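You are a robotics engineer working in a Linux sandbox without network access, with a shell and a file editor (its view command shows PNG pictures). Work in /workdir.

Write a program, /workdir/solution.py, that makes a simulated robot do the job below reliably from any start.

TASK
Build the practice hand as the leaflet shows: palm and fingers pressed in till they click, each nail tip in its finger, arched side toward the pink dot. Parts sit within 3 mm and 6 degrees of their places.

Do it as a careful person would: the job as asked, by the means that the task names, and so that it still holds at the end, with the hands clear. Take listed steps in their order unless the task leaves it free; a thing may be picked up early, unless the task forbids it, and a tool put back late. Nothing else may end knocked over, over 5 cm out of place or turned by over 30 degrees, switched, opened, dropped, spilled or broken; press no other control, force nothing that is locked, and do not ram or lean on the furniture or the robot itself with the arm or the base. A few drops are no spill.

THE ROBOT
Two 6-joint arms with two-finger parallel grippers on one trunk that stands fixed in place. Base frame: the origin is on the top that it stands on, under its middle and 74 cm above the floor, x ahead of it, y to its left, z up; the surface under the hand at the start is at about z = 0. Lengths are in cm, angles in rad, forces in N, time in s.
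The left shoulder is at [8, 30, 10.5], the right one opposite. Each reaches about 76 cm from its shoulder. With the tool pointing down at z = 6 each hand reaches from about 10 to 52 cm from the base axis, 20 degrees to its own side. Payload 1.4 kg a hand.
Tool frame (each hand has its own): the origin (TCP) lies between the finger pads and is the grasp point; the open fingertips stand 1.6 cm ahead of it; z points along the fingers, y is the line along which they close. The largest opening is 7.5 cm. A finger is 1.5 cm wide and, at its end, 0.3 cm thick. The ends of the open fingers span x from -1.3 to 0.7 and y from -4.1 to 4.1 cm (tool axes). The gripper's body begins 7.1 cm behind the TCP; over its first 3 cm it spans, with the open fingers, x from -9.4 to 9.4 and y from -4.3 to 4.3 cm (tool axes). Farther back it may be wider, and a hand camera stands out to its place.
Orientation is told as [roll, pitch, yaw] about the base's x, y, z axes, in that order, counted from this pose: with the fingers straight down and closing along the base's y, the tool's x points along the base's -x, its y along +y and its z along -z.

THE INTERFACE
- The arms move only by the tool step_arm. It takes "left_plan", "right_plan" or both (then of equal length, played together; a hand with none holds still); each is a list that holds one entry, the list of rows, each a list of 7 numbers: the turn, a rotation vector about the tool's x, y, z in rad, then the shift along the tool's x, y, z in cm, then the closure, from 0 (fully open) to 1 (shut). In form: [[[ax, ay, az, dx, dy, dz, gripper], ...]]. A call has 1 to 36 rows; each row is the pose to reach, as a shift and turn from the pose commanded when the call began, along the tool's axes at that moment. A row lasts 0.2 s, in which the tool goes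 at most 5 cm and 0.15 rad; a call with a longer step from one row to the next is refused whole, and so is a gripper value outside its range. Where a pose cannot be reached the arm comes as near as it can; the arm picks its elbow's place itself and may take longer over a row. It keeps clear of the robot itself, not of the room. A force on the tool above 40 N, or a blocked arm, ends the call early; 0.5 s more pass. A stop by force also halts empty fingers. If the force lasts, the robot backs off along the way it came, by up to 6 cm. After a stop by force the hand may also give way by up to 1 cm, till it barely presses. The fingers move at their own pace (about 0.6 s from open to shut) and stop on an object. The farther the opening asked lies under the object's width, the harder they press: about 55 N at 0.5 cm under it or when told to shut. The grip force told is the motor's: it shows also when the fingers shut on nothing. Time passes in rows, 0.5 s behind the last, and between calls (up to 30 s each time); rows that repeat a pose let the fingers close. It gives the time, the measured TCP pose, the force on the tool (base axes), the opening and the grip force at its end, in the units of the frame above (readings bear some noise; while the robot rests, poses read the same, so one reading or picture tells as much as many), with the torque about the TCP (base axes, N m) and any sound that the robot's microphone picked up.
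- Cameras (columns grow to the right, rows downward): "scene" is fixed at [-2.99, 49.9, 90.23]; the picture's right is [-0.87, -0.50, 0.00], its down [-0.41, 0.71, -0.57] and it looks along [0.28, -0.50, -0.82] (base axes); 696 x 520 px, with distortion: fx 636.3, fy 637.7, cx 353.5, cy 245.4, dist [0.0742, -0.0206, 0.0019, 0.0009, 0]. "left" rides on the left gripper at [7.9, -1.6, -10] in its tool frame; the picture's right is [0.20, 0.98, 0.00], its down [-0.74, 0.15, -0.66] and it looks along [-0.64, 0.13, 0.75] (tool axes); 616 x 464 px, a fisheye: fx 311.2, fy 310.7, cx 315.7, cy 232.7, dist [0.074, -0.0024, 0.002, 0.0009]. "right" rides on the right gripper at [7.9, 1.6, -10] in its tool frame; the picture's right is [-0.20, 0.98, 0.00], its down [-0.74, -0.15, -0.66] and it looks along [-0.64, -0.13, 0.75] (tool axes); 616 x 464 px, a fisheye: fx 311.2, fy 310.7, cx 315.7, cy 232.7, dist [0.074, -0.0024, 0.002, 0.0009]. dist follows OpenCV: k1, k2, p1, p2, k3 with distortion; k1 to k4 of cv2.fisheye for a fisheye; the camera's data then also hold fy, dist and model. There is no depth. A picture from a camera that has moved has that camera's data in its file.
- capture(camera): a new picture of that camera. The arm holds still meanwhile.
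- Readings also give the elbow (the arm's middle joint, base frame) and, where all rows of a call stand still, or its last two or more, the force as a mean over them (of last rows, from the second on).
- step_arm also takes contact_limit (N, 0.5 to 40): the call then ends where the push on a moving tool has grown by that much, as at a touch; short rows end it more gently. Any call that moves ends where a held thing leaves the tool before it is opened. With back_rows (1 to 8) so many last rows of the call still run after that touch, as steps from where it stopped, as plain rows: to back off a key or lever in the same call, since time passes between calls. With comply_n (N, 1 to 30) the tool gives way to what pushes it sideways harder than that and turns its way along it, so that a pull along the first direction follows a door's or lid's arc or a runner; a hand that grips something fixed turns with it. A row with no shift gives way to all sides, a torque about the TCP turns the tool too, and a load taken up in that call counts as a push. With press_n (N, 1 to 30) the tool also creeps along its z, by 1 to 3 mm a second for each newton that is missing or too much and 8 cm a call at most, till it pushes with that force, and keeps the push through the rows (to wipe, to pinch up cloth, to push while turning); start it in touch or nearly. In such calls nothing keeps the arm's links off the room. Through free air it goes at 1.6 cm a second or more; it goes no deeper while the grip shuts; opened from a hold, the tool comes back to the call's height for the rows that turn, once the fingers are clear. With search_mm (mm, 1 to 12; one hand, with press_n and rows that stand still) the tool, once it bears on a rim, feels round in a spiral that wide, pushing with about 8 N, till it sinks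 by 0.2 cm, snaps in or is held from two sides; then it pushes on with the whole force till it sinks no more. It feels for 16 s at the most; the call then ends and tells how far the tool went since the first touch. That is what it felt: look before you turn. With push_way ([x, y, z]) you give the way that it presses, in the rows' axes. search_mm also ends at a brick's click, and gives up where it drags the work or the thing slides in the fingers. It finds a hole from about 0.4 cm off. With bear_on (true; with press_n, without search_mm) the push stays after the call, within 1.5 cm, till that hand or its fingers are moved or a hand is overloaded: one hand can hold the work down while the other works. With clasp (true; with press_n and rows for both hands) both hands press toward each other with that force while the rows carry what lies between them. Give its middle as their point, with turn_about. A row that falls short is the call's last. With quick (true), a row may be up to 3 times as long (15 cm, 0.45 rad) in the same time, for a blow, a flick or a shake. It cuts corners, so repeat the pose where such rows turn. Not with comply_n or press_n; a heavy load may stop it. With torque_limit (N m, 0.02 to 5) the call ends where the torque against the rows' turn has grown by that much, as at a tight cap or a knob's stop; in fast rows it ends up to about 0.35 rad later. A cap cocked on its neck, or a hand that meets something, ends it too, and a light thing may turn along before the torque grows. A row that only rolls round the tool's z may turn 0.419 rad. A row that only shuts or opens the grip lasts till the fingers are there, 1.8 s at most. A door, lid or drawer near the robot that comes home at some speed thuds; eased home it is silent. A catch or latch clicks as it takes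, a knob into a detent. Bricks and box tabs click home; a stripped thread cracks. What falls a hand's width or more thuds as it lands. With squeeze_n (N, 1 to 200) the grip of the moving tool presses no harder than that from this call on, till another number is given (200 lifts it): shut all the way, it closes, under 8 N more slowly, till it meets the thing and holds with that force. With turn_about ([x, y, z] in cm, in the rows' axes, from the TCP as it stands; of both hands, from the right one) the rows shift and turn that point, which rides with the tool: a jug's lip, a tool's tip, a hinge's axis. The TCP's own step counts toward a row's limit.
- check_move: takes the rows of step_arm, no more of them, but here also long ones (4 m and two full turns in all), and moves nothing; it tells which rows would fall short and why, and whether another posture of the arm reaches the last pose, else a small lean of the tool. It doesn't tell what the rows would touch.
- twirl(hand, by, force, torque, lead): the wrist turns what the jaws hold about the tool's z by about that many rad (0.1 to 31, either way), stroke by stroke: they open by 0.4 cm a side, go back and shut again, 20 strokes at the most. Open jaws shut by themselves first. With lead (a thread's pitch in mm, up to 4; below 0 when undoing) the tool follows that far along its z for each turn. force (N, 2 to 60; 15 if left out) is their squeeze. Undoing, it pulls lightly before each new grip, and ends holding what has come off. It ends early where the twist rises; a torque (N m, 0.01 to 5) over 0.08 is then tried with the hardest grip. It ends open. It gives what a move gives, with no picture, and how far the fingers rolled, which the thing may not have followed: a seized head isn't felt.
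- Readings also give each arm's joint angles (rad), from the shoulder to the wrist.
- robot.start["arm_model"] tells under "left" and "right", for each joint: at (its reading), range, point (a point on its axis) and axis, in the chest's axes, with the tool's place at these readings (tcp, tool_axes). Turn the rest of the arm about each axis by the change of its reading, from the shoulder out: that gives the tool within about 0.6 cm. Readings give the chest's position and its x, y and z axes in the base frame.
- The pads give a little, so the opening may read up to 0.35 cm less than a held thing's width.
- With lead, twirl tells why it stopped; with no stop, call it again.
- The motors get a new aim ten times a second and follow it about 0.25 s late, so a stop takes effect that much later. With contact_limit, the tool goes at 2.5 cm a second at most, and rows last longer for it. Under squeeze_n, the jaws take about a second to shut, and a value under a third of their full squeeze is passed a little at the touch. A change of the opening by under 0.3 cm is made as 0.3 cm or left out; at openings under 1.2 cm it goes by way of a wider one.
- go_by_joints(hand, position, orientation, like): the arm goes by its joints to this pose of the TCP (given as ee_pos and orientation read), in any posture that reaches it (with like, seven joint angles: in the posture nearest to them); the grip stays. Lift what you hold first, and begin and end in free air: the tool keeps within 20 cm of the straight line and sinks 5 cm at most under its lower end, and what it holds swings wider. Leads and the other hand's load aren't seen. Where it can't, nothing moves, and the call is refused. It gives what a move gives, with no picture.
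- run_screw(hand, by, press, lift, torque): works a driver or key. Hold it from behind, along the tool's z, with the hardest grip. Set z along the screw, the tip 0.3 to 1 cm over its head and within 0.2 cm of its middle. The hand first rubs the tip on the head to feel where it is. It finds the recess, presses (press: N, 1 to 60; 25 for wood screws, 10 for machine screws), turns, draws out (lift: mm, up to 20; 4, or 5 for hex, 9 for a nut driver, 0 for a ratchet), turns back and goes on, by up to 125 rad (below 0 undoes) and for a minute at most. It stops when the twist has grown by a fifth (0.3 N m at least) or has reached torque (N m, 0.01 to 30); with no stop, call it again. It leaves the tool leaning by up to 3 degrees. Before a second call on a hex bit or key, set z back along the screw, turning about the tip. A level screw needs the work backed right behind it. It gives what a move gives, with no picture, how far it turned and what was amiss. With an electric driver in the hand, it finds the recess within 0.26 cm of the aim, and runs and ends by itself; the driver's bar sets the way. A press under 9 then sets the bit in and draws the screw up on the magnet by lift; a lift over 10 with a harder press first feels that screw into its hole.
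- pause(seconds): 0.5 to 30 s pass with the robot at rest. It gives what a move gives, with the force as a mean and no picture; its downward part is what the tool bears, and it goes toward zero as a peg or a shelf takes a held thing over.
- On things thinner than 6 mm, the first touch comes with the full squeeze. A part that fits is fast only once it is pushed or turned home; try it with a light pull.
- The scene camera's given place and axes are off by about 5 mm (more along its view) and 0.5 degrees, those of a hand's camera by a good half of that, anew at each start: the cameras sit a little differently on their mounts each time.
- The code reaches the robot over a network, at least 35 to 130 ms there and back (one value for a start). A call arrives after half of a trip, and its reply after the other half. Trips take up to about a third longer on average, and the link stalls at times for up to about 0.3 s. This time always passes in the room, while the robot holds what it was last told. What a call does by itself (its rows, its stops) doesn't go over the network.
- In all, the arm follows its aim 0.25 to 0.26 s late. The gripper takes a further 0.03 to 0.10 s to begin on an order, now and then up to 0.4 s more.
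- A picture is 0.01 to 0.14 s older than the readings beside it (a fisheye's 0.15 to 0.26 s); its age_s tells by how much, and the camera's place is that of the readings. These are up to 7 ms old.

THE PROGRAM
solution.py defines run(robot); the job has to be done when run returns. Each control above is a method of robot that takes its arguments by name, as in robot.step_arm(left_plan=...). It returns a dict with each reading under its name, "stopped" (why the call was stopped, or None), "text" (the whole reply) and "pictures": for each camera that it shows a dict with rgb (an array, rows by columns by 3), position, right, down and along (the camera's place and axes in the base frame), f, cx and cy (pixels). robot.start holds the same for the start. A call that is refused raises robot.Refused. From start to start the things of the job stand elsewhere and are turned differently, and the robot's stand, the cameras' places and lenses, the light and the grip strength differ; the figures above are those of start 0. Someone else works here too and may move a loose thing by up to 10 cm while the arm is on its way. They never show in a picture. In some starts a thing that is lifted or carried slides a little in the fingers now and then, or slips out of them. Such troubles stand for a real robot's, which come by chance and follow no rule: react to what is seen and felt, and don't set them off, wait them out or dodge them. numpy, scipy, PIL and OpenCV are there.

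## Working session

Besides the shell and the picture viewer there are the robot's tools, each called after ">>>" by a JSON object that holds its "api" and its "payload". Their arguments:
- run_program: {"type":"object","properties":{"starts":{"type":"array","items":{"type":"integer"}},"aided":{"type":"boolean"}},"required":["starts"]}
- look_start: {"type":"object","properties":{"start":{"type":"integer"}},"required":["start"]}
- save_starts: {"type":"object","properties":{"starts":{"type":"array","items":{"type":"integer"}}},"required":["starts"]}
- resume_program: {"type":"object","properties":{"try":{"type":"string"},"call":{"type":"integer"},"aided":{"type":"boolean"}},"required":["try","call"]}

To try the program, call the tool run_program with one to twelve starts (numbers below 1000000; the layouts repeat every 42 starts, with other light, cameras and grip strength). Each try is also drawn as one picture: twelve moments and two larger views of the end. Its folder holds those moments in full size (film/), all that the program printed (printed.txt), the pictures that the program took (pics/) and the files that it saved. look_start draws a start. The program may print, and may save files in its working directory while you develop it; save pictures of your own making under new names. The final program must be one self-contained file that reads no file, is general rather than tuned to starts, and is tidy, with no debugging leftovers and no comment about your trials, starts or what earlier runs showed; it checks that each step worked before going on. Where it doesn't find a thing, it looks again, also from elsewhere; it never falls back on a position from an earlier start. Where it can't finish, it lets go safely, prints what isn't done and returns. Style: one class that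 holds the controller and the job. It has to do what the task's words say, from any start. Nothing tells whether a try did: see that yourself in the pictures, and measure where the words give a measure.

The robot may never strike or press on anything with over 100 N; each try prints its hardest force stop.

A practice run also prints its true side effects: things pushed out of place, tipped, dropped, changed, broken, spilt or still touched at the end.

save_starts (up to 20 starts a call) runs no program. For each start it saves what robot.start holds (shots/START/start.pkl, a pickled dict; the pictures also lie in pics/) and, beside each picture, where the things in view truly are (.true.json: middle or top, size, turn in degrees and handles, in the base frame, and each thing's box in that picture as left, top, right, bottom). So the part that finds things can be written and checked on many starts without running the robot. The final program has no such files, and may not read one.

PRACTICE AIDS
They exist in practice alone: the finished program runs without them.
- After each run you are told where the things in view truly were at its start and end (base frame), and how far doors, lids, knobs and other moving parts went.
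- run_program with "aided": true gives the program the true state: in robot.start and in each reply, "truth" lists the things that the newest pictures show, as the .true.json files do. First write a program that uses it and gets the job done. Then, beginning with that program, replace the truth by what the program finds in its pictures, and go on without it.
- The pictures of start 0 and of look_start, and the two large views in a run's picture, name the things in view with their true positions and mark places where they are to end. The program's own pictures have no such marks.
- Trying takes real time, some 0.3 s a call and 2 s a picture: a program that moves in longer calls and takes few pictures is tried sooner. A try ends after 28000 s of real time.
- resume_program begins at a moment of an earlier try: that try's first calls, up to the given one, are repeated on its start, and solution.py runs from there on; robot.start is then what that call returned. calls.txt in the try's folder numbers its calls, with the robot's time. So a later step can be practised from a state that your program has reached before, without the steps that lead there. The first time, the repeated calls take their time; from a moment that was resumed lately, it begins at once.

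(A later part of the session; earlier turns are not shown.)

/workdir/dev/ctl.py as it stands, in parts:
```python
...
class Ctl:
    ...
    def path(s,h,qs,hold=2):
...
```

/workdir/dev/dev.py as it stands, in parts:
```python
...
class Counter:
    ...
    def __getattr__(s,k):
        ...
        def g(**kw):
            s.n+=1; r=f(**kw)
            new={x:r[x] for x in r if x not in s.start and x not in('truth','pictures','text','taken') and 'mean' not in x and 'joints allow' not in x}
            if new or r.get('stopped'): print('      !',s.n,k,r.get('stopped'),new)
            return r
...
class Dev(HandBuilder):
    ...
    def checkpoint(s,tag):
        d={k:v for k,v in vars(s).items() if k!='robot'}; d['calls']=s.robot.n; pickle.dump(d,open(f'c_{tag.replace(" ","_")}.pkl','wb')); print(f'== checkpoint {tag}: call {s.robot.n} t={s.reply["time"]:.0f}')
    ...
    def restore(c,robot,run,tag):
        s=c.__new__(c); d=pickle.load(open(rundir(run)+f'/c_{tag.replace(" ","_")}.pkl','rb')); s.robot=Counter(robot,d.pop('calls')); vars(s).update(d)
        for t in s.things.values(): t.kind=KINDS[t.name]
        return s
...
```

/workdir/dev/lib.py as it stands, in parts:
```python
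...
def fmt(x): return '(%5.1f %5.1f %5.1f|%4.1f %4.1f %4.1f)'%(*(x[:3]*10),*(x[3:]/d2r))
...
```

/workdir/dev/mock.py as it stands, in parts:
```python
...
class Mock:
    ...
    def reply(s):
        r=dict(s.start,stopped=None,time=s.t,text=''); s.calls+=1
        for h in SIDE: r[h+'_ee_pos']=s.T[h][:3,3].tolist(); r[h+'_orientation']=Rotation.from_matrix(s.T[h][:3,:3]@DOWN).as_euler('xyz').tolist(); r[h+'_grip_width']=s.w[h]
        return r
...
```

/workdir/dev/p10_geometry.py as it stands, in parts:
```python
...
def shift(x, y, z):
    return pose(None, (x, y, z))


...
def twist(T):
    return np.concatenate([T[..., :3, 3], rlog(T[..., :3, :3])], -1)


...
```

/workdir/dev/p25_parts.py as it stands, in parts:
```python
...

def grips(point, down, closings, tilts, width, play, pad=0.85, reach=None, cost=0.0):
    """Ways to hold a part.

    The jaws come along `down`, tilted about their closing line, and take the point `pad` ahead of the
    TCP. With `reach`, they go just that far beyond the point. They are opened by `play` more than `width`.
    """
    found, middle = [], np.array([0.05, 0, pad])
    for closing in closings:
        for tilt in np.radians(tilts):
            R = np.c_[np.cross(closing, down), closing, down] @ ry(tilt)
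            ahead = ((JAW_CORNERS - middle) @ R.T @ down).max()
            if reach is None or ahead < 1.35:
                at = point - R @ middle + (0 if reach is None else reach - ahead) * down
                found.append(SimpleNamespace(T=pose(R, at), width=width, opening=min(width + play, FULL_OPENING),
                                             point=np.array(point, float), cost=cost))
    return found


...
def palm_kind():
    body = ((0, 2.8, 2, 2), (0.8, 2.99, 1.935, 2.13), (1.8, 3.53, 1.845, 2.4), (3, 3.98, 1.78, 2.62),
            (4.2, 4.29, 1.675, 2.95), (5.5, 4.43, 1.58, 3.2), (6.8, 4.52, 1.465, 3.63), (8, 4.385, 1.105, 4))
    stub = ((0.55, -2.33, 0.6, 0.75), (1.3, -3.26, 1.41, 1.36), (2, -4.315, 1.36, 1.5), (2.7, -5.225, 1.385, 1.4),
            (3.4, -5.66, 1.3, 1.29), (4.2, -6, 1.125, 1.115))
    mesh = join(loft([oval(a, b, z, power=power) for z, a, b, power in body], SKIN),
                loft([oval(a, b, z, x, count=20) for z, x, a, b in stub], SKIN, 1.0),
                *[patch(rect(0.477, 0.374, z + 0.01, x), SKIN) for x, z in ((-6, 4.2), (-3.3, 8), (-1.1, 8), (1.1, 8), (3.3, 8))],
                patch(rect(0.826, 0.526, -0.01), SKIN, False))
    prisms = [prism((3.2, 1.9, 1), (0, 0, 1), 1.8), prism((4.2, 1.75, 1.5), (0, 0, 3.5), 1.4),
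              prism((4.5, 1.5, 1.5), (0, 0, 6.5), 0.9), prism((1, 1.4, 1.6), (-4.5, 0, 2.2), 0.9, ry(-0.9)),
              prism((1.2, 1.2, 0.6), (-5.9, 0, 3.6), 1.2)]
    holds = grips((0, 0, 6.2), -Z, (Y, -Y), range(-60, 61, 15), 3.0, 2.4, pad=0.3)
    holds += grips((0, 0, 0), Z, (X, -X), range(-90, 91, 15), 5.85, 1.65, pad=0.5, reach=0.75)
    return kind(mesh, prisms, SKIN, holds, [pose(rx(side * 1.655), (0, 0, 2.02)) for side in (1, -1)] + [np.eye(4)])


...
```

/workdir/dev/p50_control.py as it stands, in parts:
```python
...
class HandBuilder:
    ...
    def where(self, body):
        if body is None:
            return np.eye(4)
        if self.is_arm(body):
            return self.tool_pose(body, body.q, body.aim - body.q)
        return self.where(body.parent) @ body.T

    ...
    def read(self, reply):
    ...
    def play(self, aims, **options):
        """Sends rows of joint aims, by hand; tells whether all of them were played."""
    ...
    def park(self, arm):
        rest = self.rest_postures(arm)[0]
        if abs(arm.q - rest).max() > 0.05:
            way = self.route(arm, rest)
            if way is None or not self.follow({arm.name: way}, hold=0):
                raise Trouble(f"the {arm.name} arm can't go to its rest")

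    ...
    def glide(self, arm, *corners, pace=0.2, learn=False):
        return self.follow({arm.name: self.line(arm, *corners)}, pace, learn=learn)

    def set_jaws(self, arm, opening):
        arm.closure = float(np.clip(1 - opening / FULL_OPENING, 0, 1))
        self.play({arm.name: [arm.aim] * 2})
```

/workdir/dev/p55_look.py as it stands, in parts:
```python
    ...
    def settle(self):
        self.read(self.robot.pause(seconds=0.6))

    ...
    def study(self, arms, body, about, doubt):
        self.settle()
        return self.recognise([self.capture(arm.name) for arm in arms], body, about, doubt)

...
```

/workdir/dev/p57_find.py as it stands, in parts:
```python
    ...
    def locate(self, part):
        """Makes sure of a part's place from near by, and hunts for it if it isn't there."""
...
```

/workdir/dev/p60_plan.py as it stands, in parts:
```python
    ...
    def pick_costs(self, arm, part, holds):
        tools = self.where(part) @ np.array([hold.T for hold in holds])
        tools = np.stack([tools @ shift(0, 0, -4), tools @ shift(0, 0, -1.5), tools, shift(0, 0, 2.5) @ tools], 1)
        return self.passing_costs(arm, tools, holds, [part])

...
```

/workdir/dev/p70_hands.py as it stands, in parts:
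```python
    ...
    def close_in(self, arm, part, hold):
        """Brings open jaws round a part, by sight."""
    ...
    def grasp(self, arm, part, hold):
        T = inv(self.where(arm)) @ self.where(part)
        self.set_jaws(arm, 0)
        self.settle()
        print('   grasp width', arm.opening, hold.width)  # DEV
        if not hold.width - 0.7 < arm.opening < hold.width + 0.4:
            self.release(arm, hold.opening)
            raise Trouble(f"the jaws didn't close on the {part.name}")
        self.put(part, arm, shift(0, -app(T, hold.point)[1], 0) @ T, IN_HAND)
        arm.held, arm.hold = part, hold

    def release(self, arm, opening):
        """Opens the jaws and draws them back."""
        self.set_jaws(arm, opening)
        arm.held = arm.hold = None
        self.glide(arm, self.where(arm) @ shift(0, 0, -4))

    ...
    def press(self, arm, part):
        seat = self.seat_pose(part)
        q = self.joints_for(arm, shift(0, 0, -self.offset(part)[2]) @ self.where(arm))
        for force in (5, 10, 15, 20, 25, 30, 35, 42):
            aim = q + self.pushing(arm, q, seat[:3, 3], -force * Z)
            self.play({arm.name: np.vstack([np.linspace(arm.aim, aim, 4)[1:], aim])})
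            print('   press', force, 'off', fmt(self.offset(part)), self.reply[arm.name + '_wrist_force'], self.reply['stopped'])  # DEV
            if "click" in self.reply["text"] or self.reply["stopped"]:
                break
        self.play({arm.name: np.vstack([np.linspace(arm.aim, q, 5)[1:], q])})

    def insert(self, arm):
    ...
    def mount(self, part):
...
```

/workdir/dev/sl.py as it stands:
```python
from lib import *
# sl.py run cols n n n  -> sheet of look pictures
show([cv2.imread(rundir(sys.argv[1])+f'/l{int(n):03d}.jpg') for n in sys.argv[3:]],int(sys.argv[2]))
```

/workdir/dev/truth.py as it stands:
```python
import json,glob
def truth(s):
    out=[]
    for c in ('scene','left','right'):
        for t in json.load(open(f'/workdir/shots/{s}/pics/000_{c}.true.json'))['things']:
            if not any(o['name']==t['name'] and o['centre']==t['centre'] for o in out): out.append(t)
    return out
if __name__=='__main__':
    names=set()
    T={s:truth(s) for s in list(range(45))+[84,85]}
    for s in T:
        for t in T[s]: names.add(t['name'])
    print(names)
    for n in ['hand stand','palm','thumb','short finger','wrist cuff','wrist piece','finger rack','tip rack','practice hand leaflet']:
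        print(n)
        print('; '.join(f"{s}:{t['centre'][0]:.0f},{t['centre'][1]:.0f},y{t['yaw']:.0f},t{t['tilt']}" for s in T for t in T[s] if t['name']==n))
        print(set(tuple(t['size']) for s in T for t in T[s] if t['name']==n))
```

View /workdir/out/a.png

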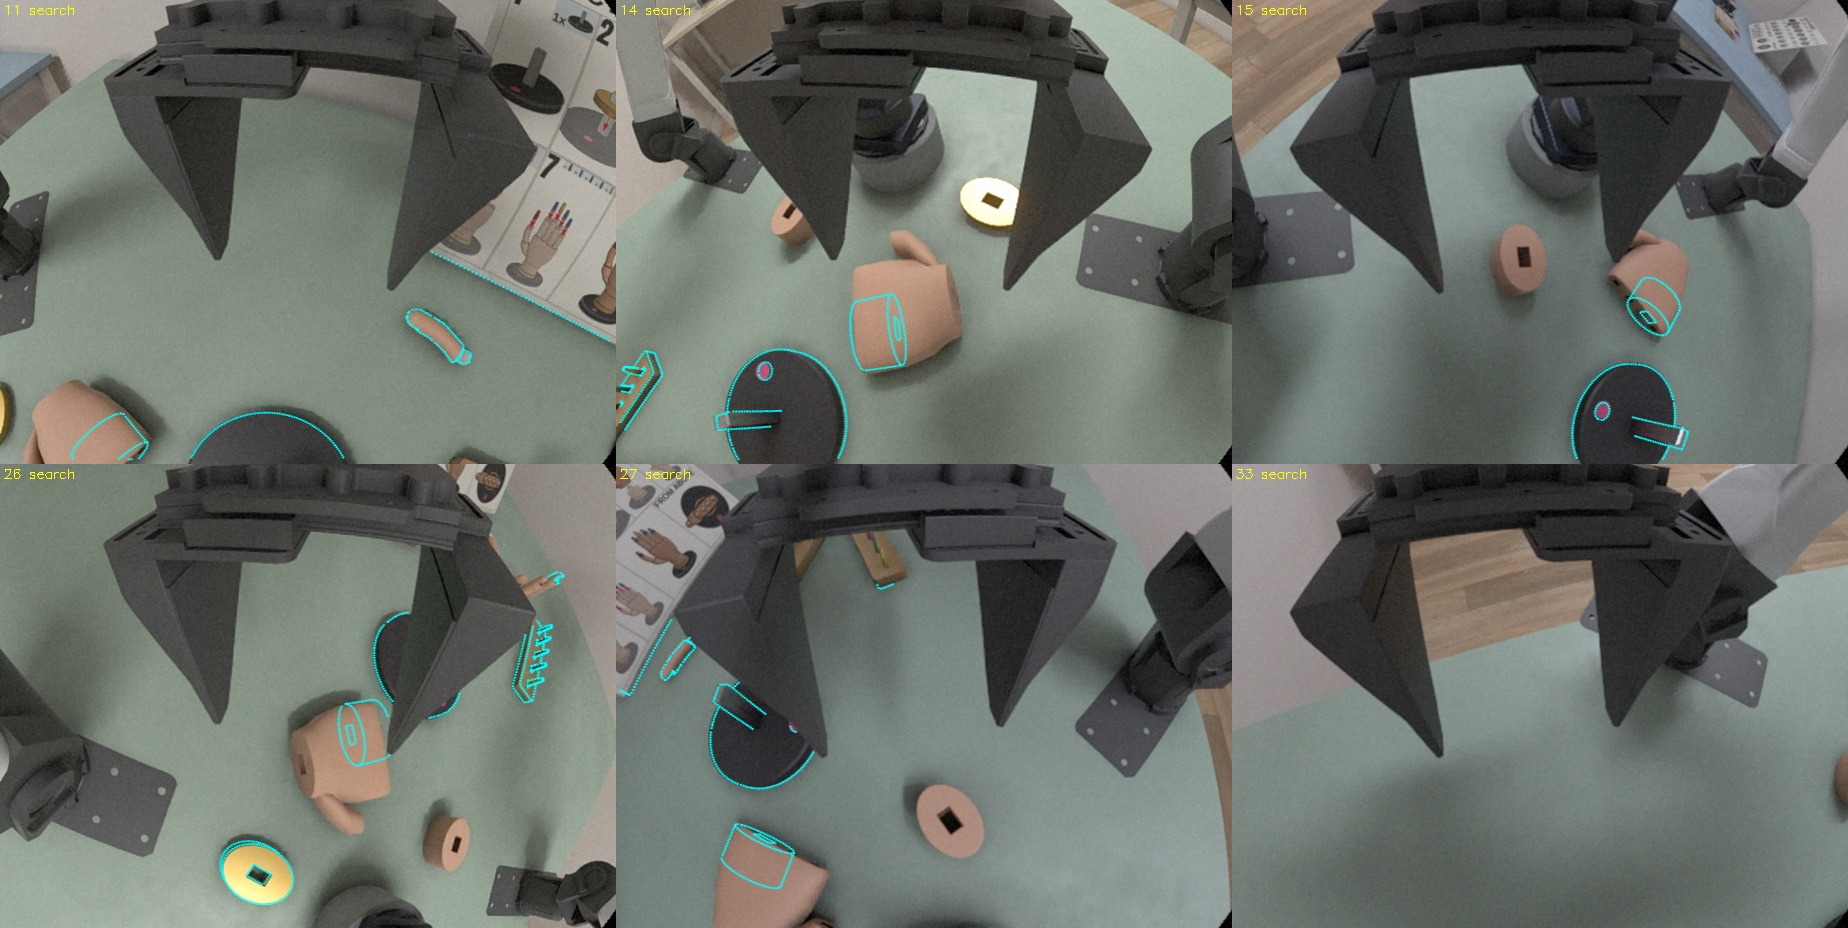

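View /workdir/runs/016_start5/film.png

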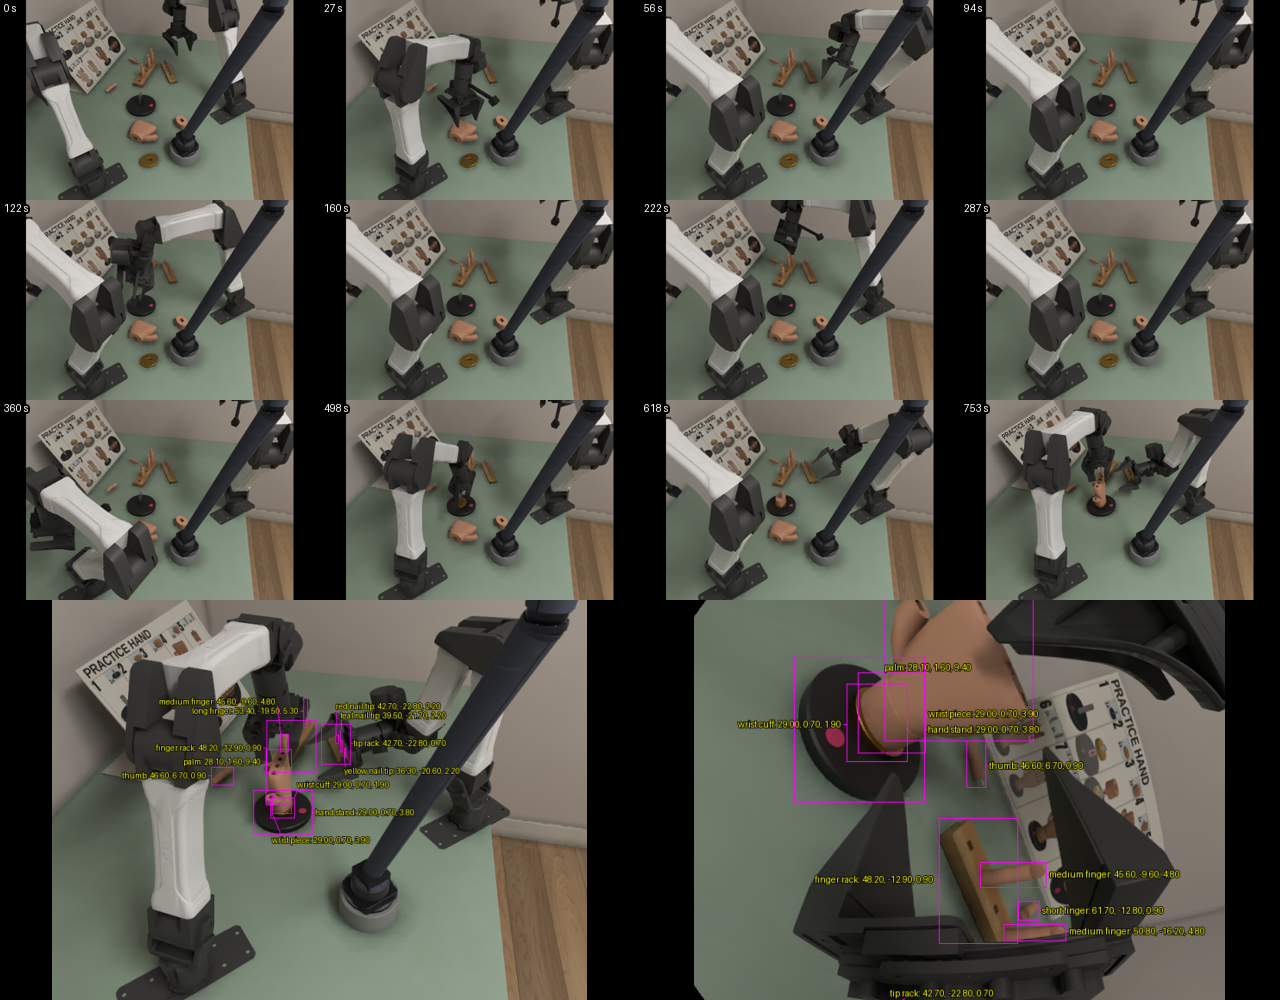

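```bash
cd /workdir; python - <<'E'
import re
p='dev/dev.py'; s=open(p).read()
s=s.replace("and 'joints allow' not in x}","and 'joints allow' not in x and 'so far' not in x}")
open(p,'w').write(s)
p='dev/p70_hands.py'; s=open(p).read()
s=s.replace('''if "click" in self.reply["text"] or self.reply["stopped"]:''','''if self.reply.get("heard") or self.reply["stopped"]:''')
open(p,'w').write(s)
E
cat > solution.py <<'E'
import sys; sys.path.insert(0,'/workdir/dev')
from dev import *
def run(robot):
    s=Dev.restore(robot,'016_start27','wrist piece')
    palm=s.things['palm']
    def probe(tag,holds):
        s.locate(palm)
        best=min(((c,h,a) for a in s.arms.values() for c,h in zip(s.pick_costs(a,palm,holds),holds)),key=lambda x:x[0])
        c,hold,arm=best; print('PROBE',tag,c,arm.name,hold.T[:3,2],hold.T[:3,1])
        if not np.isfinite(c): return
        s.close_in(arm,palm,hold); s.study([arm],palm,[],SLIGHT)
        T0=s.where(palm); print('  tool in palm',fmt(twist(inv(hold.T)@inv(T0)@s.where(arm))))
        for f in (4,10,20,35):
            arm.closure=1.0; s.play({arm.name:[arm.aim]*8},squeeze_n=f); s.study([arm],palm,[],IN_HAND*4)
            print('  squeeze',f,'width',arm.opening,s.reply[arm.name+'_gripper_force'],'palm moved',fmt(twist(inv(T0)@s.where(palm))))
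            if arm.opening<hold.width-1.5: break
        s.release(arm,7.5); s.glide(arm,shift(0,0,4)@s.where(arm)); s.park(arm)
    for reach in (0.45,0.8,1.3):
        probe(f'wrist {reach}',grips((0,0,0),Z,(X,-X),(-90,90,-75,75),5.85,1.65,pad=0.5,reach=reach))
    n=np.array([np.sin(.2),0,np.cos(.2)]); d=np.array([np.cos(.2),0,-np.sin(.2)])
    probe('corner',grips((-4.385-0.2*3.1,0,8-3.1),d,(n,-n),(-90,90,-75,75),6.4,1.1,pad=0.5,reach=0.6))
E
```

```text
(no output)
```

>>> {"api": "resume_program", "payload": {"try": "016_start27", "call": 132, "aided": true}}

```text
start 27: the program ran to its end; ended at 463 s after 117 calls; force stops 0; side effects: none; picture: runs/017_start27/film.png
truly, at the start (base frame, cm): wrist cuff middle [37.2, 24.9, 0.5], turned 23.0 degrees; wrist piece middle [17.1, 27.8, 1.5], turned 66.0 degrees; yellow nail tip middle [23.0, -8.4, 2.2], turned -83.0 degrees; purple nail tip middle [24.7, -21.9, 2.2], turned -83.0 degrees; teal nail tip middle [23.5, -11.8, 2.2], turned -83.0 degrees; blue nail tip middle [24.3, -18.5, 2.2], turned -83.0 degrees; red nail tip middle [23.9, -15.2, 2.2], turned -83.0 degrees; palm middle [15.6, 10.0, 1.7], turned -34.0 degrees; long finger middle [39.2, -25.8, 5.3], turned -94.0 degrees; medium finger middle [40.0, -13.2, 4.8], turned -94.0 degrees; medium finger middle [39.4, -21.6, 4.8], turned -94.0 degrees; short finger middle [30.9, -17.5, 0.9], turned -147.0 degrees; thumb middle [35.0, -2.9, 0.9], turned -103.0 degrees; finger rack middle [39.7, -17.4, 0.9], turned -94.0 degrees; practice hand leaflet middle [62.6, -23.4, 13.3], turned -85.0 degrees; hand stand middle [31.0, 10.0, 3.8], turned -90.0 degrees
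truly, at the end (base frame, cm): wrist cuff middle [31.0, 10.0, 1.9], turned -90.0 degrees; wrist piece middle [31.0, 10.0, 3.9], turned 90.0 degrees; yellow nail tip middle [23.0, -8.4, 2.2], turned -83.0 degrees; purple nail tip middle [24.7, -21.9, 2.2], turned -83.0 degrees; teal nail tip middle [23.5, -11.8, 2.2], turned -83.0 degrees; blue nail tip middle [24.3, -18.5, 2.2], turned -83.0 degrees; red nail tip middle [23.9, -15.2, 2.2], turned -83.0 degrees; palm middle [15.2, 9.3, 1.7], turned -29.0 degrees; long finger middle [39.2, -25.8, 5.3], turned -94.0 degrees; medium finger middle [40.0, -13.2, 4.8], turned -94.0 degrees; medium finger middle [39.4, -21.6, 4.8], turned -94.0 degrees; short finger middle [30.9, -17.5, 0.9], turned -147.0 degrees; thumb middle [35.0, -2.9, 0.9], turned -103.0 degrees; finger rack middle [39.7, -17.4, 0.9], turned -94.0 degrees; tip rack middle [23.9, -15.2, 0.7], turned -83.0 degrees
1 l:palm80/255
   close_in miss [-1.352 -1.763 -0.187] z -0.1
   close_in miss [-0.419  0.508  0.328] z -0.4
      look 36 palm q0.78 try0 strain 2 l:palm80/326
  tool in palm ( -0.8   1.0   0.7|-0.4  0.1 -0.3)
      look 37 palm q0.78 try0 strain 19 l:palm79/320
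  squeeze 4 width 6.04 6.2 palm moved ( -1.9   0.3   0.9| 0.1  1.5  0.2)
      look 38 palm q0.78 try0 strain 0 l:palm79/320
  squeeze 10 width 6.04 5.8 palm moved ( -2.1   0.4   1.0| 0.1  1.4  0.2)
      look 39 palm q0.78 try0 strain 1 l:palm80/321
  squeeze 20 width 6.01 19.5 palm moved ( -2.2   0.3   1.4| 0.2  1.5  0.2)
      look 40 palm q0.78 try0 strain 0 l:palm79/322
  squeeze 35 width 5.98 31.2 palm moved ( -2.2   0.4   1.3| 0.2  1.5  0.2)
      search 41 palm+2.6/81,2.5/81
      look 42 palm q0.81 try0 strain 2 l:palm83/312
PROBE wrist 1.3 0.21993682651768864 left [ 0.    -0.966  0.259] [-1.  0.  0.]
      look 43 palm q0.80 try0 strain 2 l:palm82/274
   close_in miss [-1.822 -0.486 -0.68 ] z 0.3
   close_in miss [ 0.543  0.452 -0.34 ] z 0.4
      look 44 palm q0.78 try1 strain 31 l:palm80/373
  tool in palm ( -0.7   0.7  -0.4|-0.9 -0.1  2.5)
      look 45 palm q0.79 try1 strain 2 l:palm80/345
  squeeze 4 width 6.26 4.7 palm moved ( -2.4   0.4   3.2| 0.1  2.6 -0.3)
      look 46 palm q0.78 try0 strain 3 l:palm79/342
  squeeze 10 width 6.2 8.3 palm moved ( -2.3   0.4   4.0| 0.0  1.6  0.0)
      look 47 palm q0.78 try0 strain 0 l:palm79/342
  squeeze 20 width 6.17 19.9 palm moved ( -2.3   0.4   4.2| 0.1  1.5  0.0)
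      look 48 palm q0.78 try0 strain 8 l:palm80/322
  squeeze 35 width 6.04 30.4 palm moved ( -1.6   0.6   5.3| 0.0 -0.3  0.3)
      search 49 palm+2.6/81,2.5/81
      look 50 palm q0.81 try0 strain 1 l:palm82/355
PROBE corner 0.34028511222070157 right [ 0. -1. -0.] [0.199 0.    0.98 ]
      look 51 palm q0.81 try0 strain 4 r:palm83/262
   close_in miss [-0.44  -1.306 -0.31 ] z 0.4
      look 52 palm q0.79 try0 strain 2 r:palm81/267
  tool in palm ( -0.4  -2.0  -0.6| 0.5 -0.2  0.4)
      look 53 palm q0.78 try0 strain 10 r:palm80/278
  squeeze 4 width 6.57 3.7 palm moved (  1.0   0.2  -1.0| 0.3 -1.3  0.5)
      look 54 palm q0.79 try0 strain 0 r:palm81/275
  squeeze 10 width 6.54 10.3 palm moved (  1.1   0.4  -1.0| 0.4 -1.3  0.8)
      look 55 palm q0.79 try0 strain 0 r:palm81/274
  squeeze 20 width 6.54 19.9 palm moved (  1.0   0.4  -1.1| 0.4 -1.3  1.1)
      look 56 palm q0.80 try0 strain 0 r:palm81/272
  squeeze 35 width 6.51 31.6 palm moved (  0.9   0.3  -0.9| 0.4 -1.3  1.2)
```

```bash
cd /workdir; head -24 runs/017_start27/printed.txt | cut -c1-200; cd dev; python sl.py 017_start27 4 28 32 36 40 44 48 52 56
```

```text
      search 25 palm+2.5/80,2.4/80
      look 26 palm q0.80 try0 strain 3 l:palm82/308
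PROBE wrist 0.45 0.19653257537113106 left [ 0.    -0.966  0.259] [-1.  0.  0.]
      look 27 palm q0.79 try0 strain 8 l:palm81/239
   close_in miss [-0.299 -2.299 -0.205] z 0.1
   close_in miss [-0.03  1.21 -0.23] z 0.2
      look 28 palm q0.79 try0 strain 2 l:palm80/307
  tool in palm ( -0.5   2.0   0.1| 0.0  0.0 -0.4)
      look 29 palm q0.78 try0 strain 27 l:palm79/305
  squeeze 4 width 5.74 6.5 palm moved ( -2.3   0.3   1.0| 0.4  1.9 -0.0)
      look 30 palm q0.78 try0 strain 0 l:palm80/307
  squeeze 10 width 5.74 6.6 palm moved ( -2.5   0.4   1.0| 0.3  1.8  0.1)
      look 31 palm q0.78 try0 strain 0 l:palm80/308
  squeeze 20 width 5.7 16.0 palm moved ( -2.5   0.4   1.2| 0.3  1.8  0.1)
      look 32 palm q0.79 try0 strain 0 l:palm80/307
  squeeze 35 width 5.67 30.8 palm moved ( -2.5   0.4   1.1| 0.4  1.7  0.0)
      search 33 palm+2.6/82,2.5/82
      look 34 palm q0.82 try0 strain 0 l:palm83/356
PROBE wrist 0.8 0.2010402885254698 left [ 0.    -0.966  0.259] [-1.  0.  0.]
      look 35 palm q0.78 try0 strain 1 l:palm80/255
   close_in miss [-1.352 -1.763 -0.187] z -0.1
   close_in miss [-0.419  0.508  0.328] z -0.4
      look 36 palm q0.78 try0 strain 2 l:palm80/326
  tool in palm ( -0.8   1.0   0.7|-0.4  0.1 -0.3)
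```

View /workdir/out/a.png

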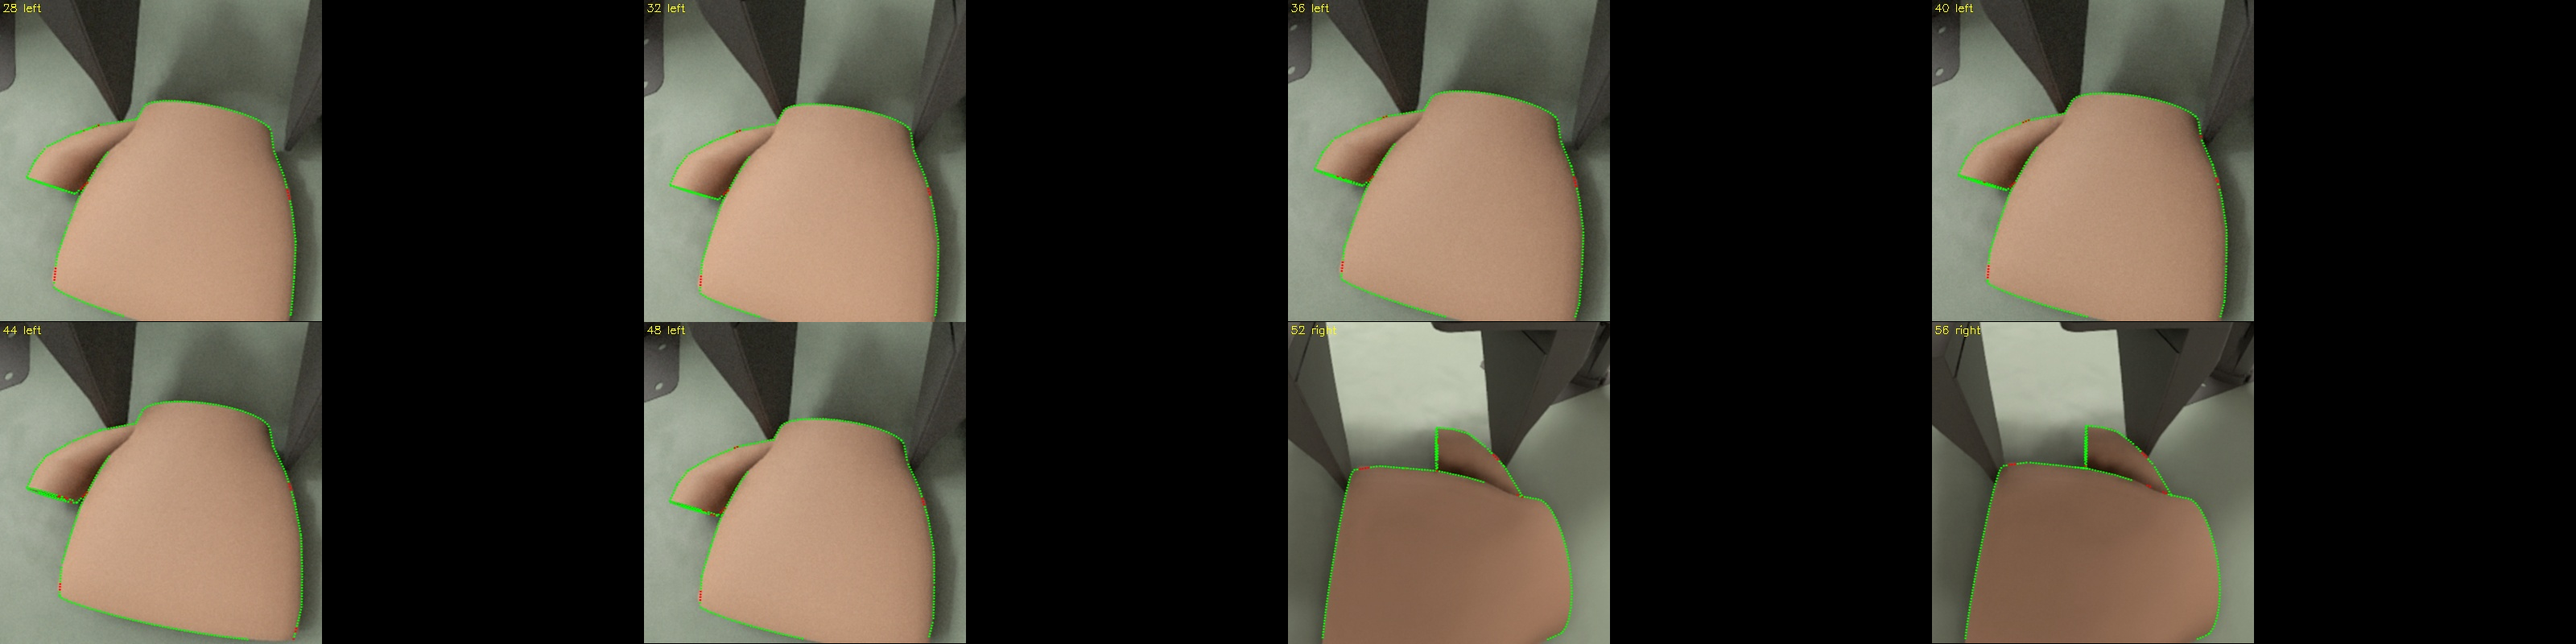

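```bash
cd /workdir; python - <<'E'
p='dev/p25_parts.py'; s=open(p).read()
s=s.replace("pad=0.85, reach=None, cost=0.0):","pad=0.85, reach=None, cost=0.0, squeeze=200):")
s=s.replace("point=np.array(point, float), cost=cost))","point=np.array(point, float), cost=cost, squeeze=squeeze))")
s=s.replace("""    holds += grips((0, 0, 0), Z, (X, -X), range(-90, 91, 15), 5.85, 1.65, pad=0.5, reach=0.75)
""","""    holds += grips((0, 0, 0), Z, (X, -X), range(-90, 91, 15), 5.85, 1.65, pad=0.5, reach=0.65, squeeze=25)
    inward, _, across = ry(0.2).T
    holds += grips((-5, 0, 4.9), inward, (across, -across), range(-90, 91, 15), 6.5, 1.0, 0.5, 0.6, cost=0.5, squeeze=25)
""")
open(p,'w').write(s)
p='dev/p70_hands.py'; s=open(p).read()
s=s.replace("""        self.set_jaws(arm, 0)
        self.settle()
""","""        arm.closure = 1.0
        for squeeze, rows in ((5, 7), (hold.squeeze, 3)):
            self.play({arm.name: [arm.aim] * rows}, squeeze_n=squeeze)
""")
open(p,'w').write(s)
E
cat > solution.py <<'E'
import sys; sys.path.insert(0,'/workdir/dev')
from dev import *
def run(robot):
    s=Dev.restore(robot,'016_start27','wrist piece')
    for n in ('palm','index finger','middle finger','ring finger'):
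        s.mount(s.things[n]); s.checkpoint(n)
E
```

```text
(no output)
```

>>> {"api": "resume_program", "payload": {"try": "016_start27", "call": 132, "aided": true}}

```text
start 27: the program crashed; ended at 290 s after 20 calls; force stops 0; side effects: none; picture: runs/018_start27/film.png
truly, at the start (base frame, cm): wrist cuff middle [37.2, 24.9, 0.5], turned 23.0 degrees; wrist piece middle [17.1, 27.8, 1.5], turned 66.0 degrees; yellow nail tip middle [23.0, -8.4, 2.2], turned -83.0 degrees; purple nail tip middle [24.7, -21.9, 2.2], turned -83.0 degrees; teal nail tip middle [23.5, -11.8, 2.2], turned -83.0 degrees; blue nail tip middle [24.3, -18.5, 2.2], turned -83.0 degrees; red nail tip middle [23.9, -15.2, 2.2], turned -83.0 degrees; palm middle [15.6, 10.0, 1.7], turned -34.0 degrees; long finger middle [39.2, -25.8, 5.3], turned -94.0 degrees; medium finger middle [40.0, -13.2, 4.8], turned -94.0 degrees; medium finger middle [39.4, -21.6, 4.8], turned -94.0 degrees; short finger middle [30.9, -17.5, 0.9], turned -147.0 degrees; thumb middle [35.0, -2.9, 0.9], turned -103.0 degrees; finger rack middle [39.7, -17.4, 0.9], turned -94.0 degrees; practice hand leaflet middle [62.6, -23.4, 13.3], turned -85.0 degrees; hand stand middle [31.0, 10.0, 3.8], turned -90.0 degrees
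truly, at the end (base frame, cm): wrist cuff middle [31.0, 10.0, 1.9], turned -90.0 degrees; wrist piece middle [31.0, 10.0, 3.9], turned 90.0 degrees; yellow nail tip middle [23.0, -8.4, 2.2], turned -83.0 degrees; purple nail tip middle [24.7, -21.9, 2.2], turned -83.0 degrees; teal nail tip middle [23.5, -11.8, 2.2], turned -83.0 degrees; blue nail tip middle [24.3, -18.5, 2.2], turned -83.0 degrees; red nail tip middle [23.9, -15.2, 2.2], turned -83.0 degrees; palm middle [14.6, 9.3, 1.7], turned -30.0 degrees; long finger middle [39.2, -25.8, 5.3], turned -94.0 degrees; medium finger middle [40.0, -13.2, 4.8], turned -94.0 degrees; medium finger middle [39.4, -21.6, 4.8], turned -94.0 degrees; short finger middle [30.9, -17.5, 0.9], turned -147.0 degrees; thumb middle [35.0, -2.9, 0.9], turned -103.0 degrees; hand stand middle [31.0, 10.0, 3.8], turned -90.0 degrees; tip rack middle [23.9, -15.2, 0.7], turned -83.0 degrees; finger rack middle [39.7, -17.4, 0.9], turned -94.0 degrees
      search 25 palm+2.5/80,2.5/80
      look 26 palm q0.80 try0 strain 2 l:palm82/309
pick palm left 3.1 tool z [ 0.    -0.966  0.259] y [-1.  0.  0.]
      look 27 palm q0.79 try0 strain 7 l:palm81/248
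   close_in miss [-0.708 -1.131 -0.203] z 0.1
   grasp width 5.86 5.85
      ! 147 step_arm stopped in row 5 (left hand): the held thing left the tool; the commanded pose is now the measured one {'stopped in row 5 (left hand)': 'the held thing left the tool; the commanded pose is now the measured one'}
      look 28 palm q0.31 try5 strain 13 l:palm32/282
Traceback (most recent call last):
  File "solution.py", line 6, in run
    s.mount(s.things[n]); s.checkpoint(n)
    ~~~~~~~^^^^^^^^^^^^^
  File "all", line 1791, in mount
    self.hand_over(arm)
    ~~~~~~~~~~~~~~^^^^^
  File "all", line 1683, in hand_over
    self.close_in(taker, part, plan.taken)
    ~~~~~~~~~~~~~^^^^^^^^^^^^^^^^^^^^^^^^^
  File "all", line 1636, in close_in
    self.travel(arm, self.joints_for(arm, tool(4)), [self.joints_for(arm, tool())])
    ~~~~~~~~~~~^^^^^^^^^^^^^^^^^^^^^^^^^^^^^^^^^^^^^^^^^^^^^^^^^^^^^^^^^^^^^^^^^^^^
  File "all", line 1224, in travel
    raise Trouble(f"no free way for the {arm.name} arm")
lib.Trouble: no free way for the right arm
```

```bash
cd /workdir; cat runs/018_start27/printed.txt | cut -c1-200
```

```text
      search 25 palm+2.5/80,2.5/80
      look 26 palm q0.80 try0 strain 2 l:palm82/309
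pick palm left 3.1 tool z [ 0.    -0.966  0.259] y [-1.  0.  0.]
      look 27 palm q0.79 try0 strain 7 l:palm81/248
   close_in miss [-0.708 -1.131 -0.203] z 0.1
   grasp width 5.86 5.85
      ! 147 step_arm stopped in row 5 (left hand): the held thing left the tool; the commanded pose is now the measured one {'stopped in row 5 (left hand)': 'the held thing left the tool; the commande
      look 28 palm q0.31 try5 strain 13 l:palm32/282
Traceback (most recent call last):
  File "solution.py", line 6, in run
    s.mount(s.things[n]); s.checkpoint(n)
    ~~~~~~~^^^^^^^^^^^^^
  File "all", line 1791, in mount
    self.hand_over(arm)
    ~~~~~~~~~~~~~~^^^^^
  File "all", line 1683, in hand_over
    self.close_in(taker, part, plan.taken)
    ~~~~~~~~~~~~~^^^^^^^^^^^^^^^^^^^^^^^^^
  File "all", line 1636, in close_in
    self.travel(arm, self.joints_for(arm, tool(4)), [self.joints_for(arm, tool())])
    ~~~~~~~~~~~^^^^^^^^^^^^^^^^^^^^^^^^^^^^^^^^^^^^^^^^^^^^^^^^^^^^^^^^^^^^^^^^^^^^
  File "all", line 1224, in travel
    raise Trouble(f"no free way for the {arm.name} arm")
lib.Trouble: no free way for the right arm
```

```bash
cd /workdir; cat > solution.py <<'E'
import sys; sys.path.insert(0,'/workdir/dev')
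from dev import *
def run(robot):
    s=Dev.restore(robot,'016_start27','wrist piece')
    palm=s.things['palm']
    def probe(tag,holds,force):
        s.locate(palm)
        best=min(((c,h,a) for a in s.arms.values() for c,h in zip(s.pick_costs(a,palm,holds),holds)),key=lambda x:x[0])
        c,hold,arm=best; print('PROBE',tag,force,c,arm.name,hold.T[:3,2],hold.T[:3,1])
        if not np.isfinite(c): return
        s.close_in(arm,palm,hold); s.study([arm],palm,[],SLIGHT)
        G=inv(s.where(palm))@s.where(arm); print('  tool in palm',fmt(twist(inv(hold.T)@G)))
        arm.closure=1.0
        for f,n in ((5,8),(20,3),(force,3)): s.play({arm.name:[arm.aim]*n},squeeze_n=f)
        T0=s.where(arm); s.put(palm,arm,inv(G),IN_HAND)
        for h in (0,0.5,1,2,3,0.0):
            s.glide(arm,shift(0,0,h)@T0,pace=0.1); s.study([arm],palm,[],IN_HAND*4)
            print('  lift',h,'%.1f'%(s.where(arm)[2,3]-T0[2,3]),'width',arm.opening,s.reply[arm.name+'_gripper_force'],'palm in hand',fmt(twist(G@palm.T)))
            if arm.opening<hold.width-1.5: break
        s.lay(palm,s.where(palm),1,0.1); s.release(arm,7.5); s.glide(arm,shift(0,0,4)@s.where(arm)); s.park(arm)
    d,_,n=ry(0.2).T
    for force in (30,200):
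        probe('corner',grips((-5,0,4.9),d,(n,-n),(-90,90,-75,75),6.4,1.1,pad=0.5,reach=0.7),force)
    for reach,force in ((0.45,35),(0.45,200),(0.7,40)):
        probe(f'wrist {reach}',grips((0,0,0),Z,(X,-X),(-90,90,-75,75),5.85,1.65,pad=0.5,reach=reach),force)
E
```

```text
(no output)
```

>>> {"api": "resume_program", "payload": {"try": "016_start27", "call": 132, "aided": true}}

```text
start 27: the program ran to its end; ended at 550 s after 165 calls; force stops 1, the hardest at 41 N; side effects: none; picture: runs/019_start27/film.png
truly, at the start (base frame, cm): wrist cuff middle [37.2, 24.9, 0.5], turned 23.0 degrees; wrist piece middle [17.1, 27.8, 1.5], turned 66.0 degrees; yellow nail tip middle [23.0, -8.4, 2.2], turned -83.0 degrees; purple nail tip middle [24.7, -21.9, 2.2], turned -83.0 degrees; teal nail tip middle [23.5, -11.8, 2.2], turned -83.0 degrees; blue nail tip middle [24.3, -18.5, 2.2], turned -83.0 degrees; red nail tip middle [23.9, -15.2, 2.2], turned -83.0 degrees; palm middle [15.6, 10.0, 1.7], turned -34.0 degrees; long finger middle [39.2, -25.8, 5.3], turned -94.0 degrees; medium finger middle [40.0, -13.2, 4.8], turned -94.0 degrees; medium finger middle [39.4, -21.6, 4.8], turned -94.0 degrees; short finger middle [30.9, -17.5, 0.9], turned -147.0 degrees; thumb middle [35.0, -2.9, 0.9], turned -103.0 degrees; finger rack middle [39.7, -17.4, 0.9], turned -94.0 degrees; practice hand leaflet middle [62.6, -23.4, 13.3], turned -85.0 degrees; hand stand middle [31.0, 10.0, 3.8], turned -90.0 degrees
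truly, at the end (base frame, cm): wrist cuff middle [31.0, 10.0, 1.9], turned -90.0 degrees; wrist piece middle [31.0, 10.0, 3.9], turned 90.0 degrees; yellow nail tip middle [23.0, -8.4, 2.2], turned -83.0 degrees; purple nail tip middle [24.7, -21.9, 2.2], turned -83.0 degrees; teal nail tip middle [23.5, -11.8, 2.2], turned -83.0 degrees; blue nail tip middle [24.3, -18.5, 2.2], turned -83.0 degrees; red nail tip middle [23.9, -15.2, 2.2], turned -83.0 degrees; palm middle [14.4, 8.6, 1.7], turned -52.0 degrees; long finger middle [39.2, -25.8, 5.3], turned -94.0 degrees; medium finger middle [40.0, -13.2, 4.8], turned -94.0 degrees; medium finger middle [39.4, -21.6, 4.8], turned -94.0 degrees; short finger middle [30.9, -17.5, 0.9], turned -147.0 degrees; thumb middle [35.0, -2.9, 0.9], turned -103.0 degrees; finger rack middle [39.7, -17.4, 0.9], turned -94.0 degrees; tip rack middle [23.9, -15.2, 0.7], turned -83.0 degrees
nd ( -1.6   1.1   0.0|-0.2  1.2  0.0)
      look 50 palm q0.79 try0 strain 5 l:palm80/309
  lift 0.5 0.3 width 5.7 29.7 palm in hand ( -1.5   1.2   0.5| 2.1  1.1  0.2)
      look 51 palm q0.78 try0 strain 9 l:palm80/294
  lift 1 0.7 width 5.64 29.3 palm in hand ( -1.4   1.3   1.4| 5.2  0.8  0.3)
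      look 52 palm q0.79 try1 strain 42 l:palm81/293
  lift 2 1.7 width 5.55 29.2 palm in hand ( -1.2   1.4   2.7|12.5  0.6  0.0)
      ! 239 step_arm stopped in row 5 (left hand): the held thing left the tool; the commanded pose is now the measured one {'stopped in row 5 (left hand)': 'the held thing left the tool; the commanded pose is now the measured one'}
      look 53 palm q0.58 try5 strain 18 l:palm59/244
  lift 3 2.5 width 0.09 0.0 palm in hand ( -7.6   0.7  17.1| 7.1 14.0  7.0)
      search 54 palm+2.4/76,2.4/76
      look 55 palm q0.76 try0 strain 0 l:palm78/324
PROBE wrist 0.45 200 0.3477760216264057 right [ 0. -1.  0.] [-1.  0.  0.]
      look 56 palm q0.80 try0 strain 8 r:palm82/316
   close_in miss [2.54  5.264 4.758] z -4.9
   close_in miss [ 0.11   1.229 -0.584] z 0.6
      look 57 palm q0.78 try0 strain 6 r:palm80/321
  tool in palm ( -0.2   0.6  -0.6|-0.9  0.5  0.5)
      ! 263 step_arm stopped in row 3 (right hand): the held thing left the tool; the commanded pose is now the measured one {'stopped in row 3 (right hand)': 'the held thing left the tool; the commanded pose is now the measured one'}
      look 58 palm q0.12 try5 strain 2 r:palm12/305
  lift 0 0.0 width 0.0 41.7 palm in hand ( -0.0  -0.0   0.0| 0.0  0.0  0.0)
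      search 59 palm+2.5/79,2.5/79
      look 60 palm q0.79 try0 strain 1 l:palm81/367
PROBE wrist 0.7 40 0.20284861040471003 left [ 0. -1.  0.] [-1.  0.  0.]
      look 61 palm q0.79 try0 strain 15 l:palm80/407
   close_in miss [  9.38    6.076 -21.732] z 20.9
   close_in miss [  8.974   8.621 -17.251] z 16.4
      ! 283 step_arm stopped in row 11 (left hand): the force on the tool passed its limit at 41 N (the readings are from after the stop); the commanded pose is now the measured one {'stopped in row 11 (left hand)': 'the force on the tool passed its limit at 41 N (the readings are from after the stop); the commanded pose is now the measured one'}
   close_in miss [  6.434   4.615 -21.259] z 20.6
      look 62 palm q0.78 try0 strain 27 l:palm79/372
  tool in palm (  7.6   4.6 -21.4|-2.7  7.8  0.7)
      look 63 palm q0.78 try1 strain 53 l:palm79/344
  lift 0 0.0 width 0.0 14.0 palm in hand ( -6.0  -9.6   1.8| 0.3  0.5 -2.3)
```

```bash
cd /workdir; grep -v "look\|search" runs/019_start27/printed.txt | cut -c1-160
```

```text
PROBE corner 30 0.3467864780848161 right [ 0. -1. -0.] [0.199 0.    0.98 ]
   close_in miss [-0.964 -0.378 -1.035] z 1.0
   close_in miss [0.03  0.188 0.212] z -0.2
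  tool in palm ( -0.5  -0.8   0.1| 0.3  0.3  0.4)
  lift 0 -0.0 width 6.57 26.4 palm in hand (  0.5   0.3  -0.2| 0.0 -0.7  0.4)
  lift 0.5 0.1 width 6.57 25.8 palm in hand (  0.5   0.3  -0.2| 0.1 -0.7  0.3)
  lift 1 0.7 width 6.57 25.8 palm in hand (  0.5   0.3  -0.2| 0.2 -0.7  0.2)
  lift 2 1.2 width 6.57 25.7 palm in hand (  0.6   0.3  -0.2| 0.4 -0.7  0.1)
  lift 3 2.1 width 6.57 26.6 palm in hand (  0.6   0.3  -0.2| 0.5 -0.6 -0.1)
  lift 0.0 0.0 width 6.54 26.0 palm in hand (  0.6   0.3  -0.2| 0.3 -0.6  0.1)
PROBE corner 200 0.34578190074238047 right [ 0. -1. -0.] [0.199 0.    0.98 ]
   close_in miss [-0.562 -0.334 -0.958] z 1.0
  tool in palm ( -0.4  -0.5  -0.9| 0.3 -0.0  0.2)
  lift 0 -0.0 width 6.57 52.6 palm in hand ( -0.5   0.6  -0.2| 0.3 -0.1 -0.0)
  lift 0.5 0.4 width 6.57 51.9 palm in hand ( -0.5   0.6  -0.2| 0.3 -0.1 -0.0)
  lift 1 0.5 width 6.57 52.1 palm in hand ( -0.5   0.6  -0.2| 0.3 -0.1 -0.0)
  lift 2 1.4 width 6.57 51.9 palm in hand ( -0.5   0.7  -0.2| 0.5 -0.0 -0.1)
  lift 3 2.1 width 6.57 51.6 palm in hand ( -0.5   0.7  -0.2| 0.6 -0.1 -0.1)
  lift 0.0 0.0 width 6.57 51.9 palm in hand ( -0.5   0.6  -0.2| 0.3 -0.1 -0.1)
PROBE wrist 0.45 35 0.19629815269598613 left [ 0.    -0.966  0.259] [-1.  0.  0.]
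   close_in miss [-1.796 -2.306  0.139] z -0.4
   close_in miss [ 0.57   0.078 -0.307] z 0.4
  tool in palm (  0.0   1.1   0.0| 0.3 -0.3 -0.1)
  lift 0 -0.0 width 5.74 31.3 palm in hand ( -1.6   1.1   0.0|-0.2  1.2  0.0)
  lift 0.5 0.3 width 5.7 29.7 palm in hand ( -1.5   1.2   0.5| 2.1  1.1  0.2)
  lift 1 0.7 width 5.64 29.3 palm in hand ( -1.4   1.3   1.4| 5.2  0.8  0.3)
  lift 2 1.7 width 5.55 29.2 palm in hand ( -1.2   1.4   2.7|12.5  0.6  0.0)
      ! 239 step_arm stopped in row 5 (left hand): the held thing left the tool; the commanded pose is now the measured one {'stopped in row 5 (left hand)': 'th
  lift 3 2.5 width 0.09 0.0 palm in hand ( -7.6   0.7  17.1| 7.1 14.0  7.0)
PROBE wrist 0.45 200 0.3477760216264057 right [ 0. -1.  0.] [-1.  0.  0.]
   close_in miss [2.54  5.264 4.758] z -4.9
   close_in miss [ 0.11   1.229 -0.584] z 0.6
  tool in palm ( -0.2   0.6  -0.6|-0.9  0.5  0.5)
      ! 263 step_arm stopped in row 3 (right hand): the held thing left the tool; the commanded pose is now the measured one {'stopped in row 3 (right hand)': '
  lift 0 0.0 width 0.0 41.7 palm in hand ( -0.0  -0.0   0.0| 0.0  0.0  0.0)
PROBE wrist 0.7 40 0.20284861040471003 left [ 0. -1.  0.] [-1.  0.  0.]
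   close_in miss [  9.38    6.076 -21.732] z 20.9
   close_in miss [  8.974   8.621 -17.251] z 16.4
      ! 283 step_arm stopped in row 11 (left hand): the force on the tool passed its limit at 41 N (the readings are from after the stop); the commanded pose is
   close_in miss [  6.434   4.615 -21.259] z 20.6
  tool in palm (  7.6   4.6 -21.4|-2.7  7.8  0.7)
  lift 0 0.0 width 0.0 14.0 palm in hand ( -6.0  -9.6   1.8| 0.3  0.5 -2.3)
```

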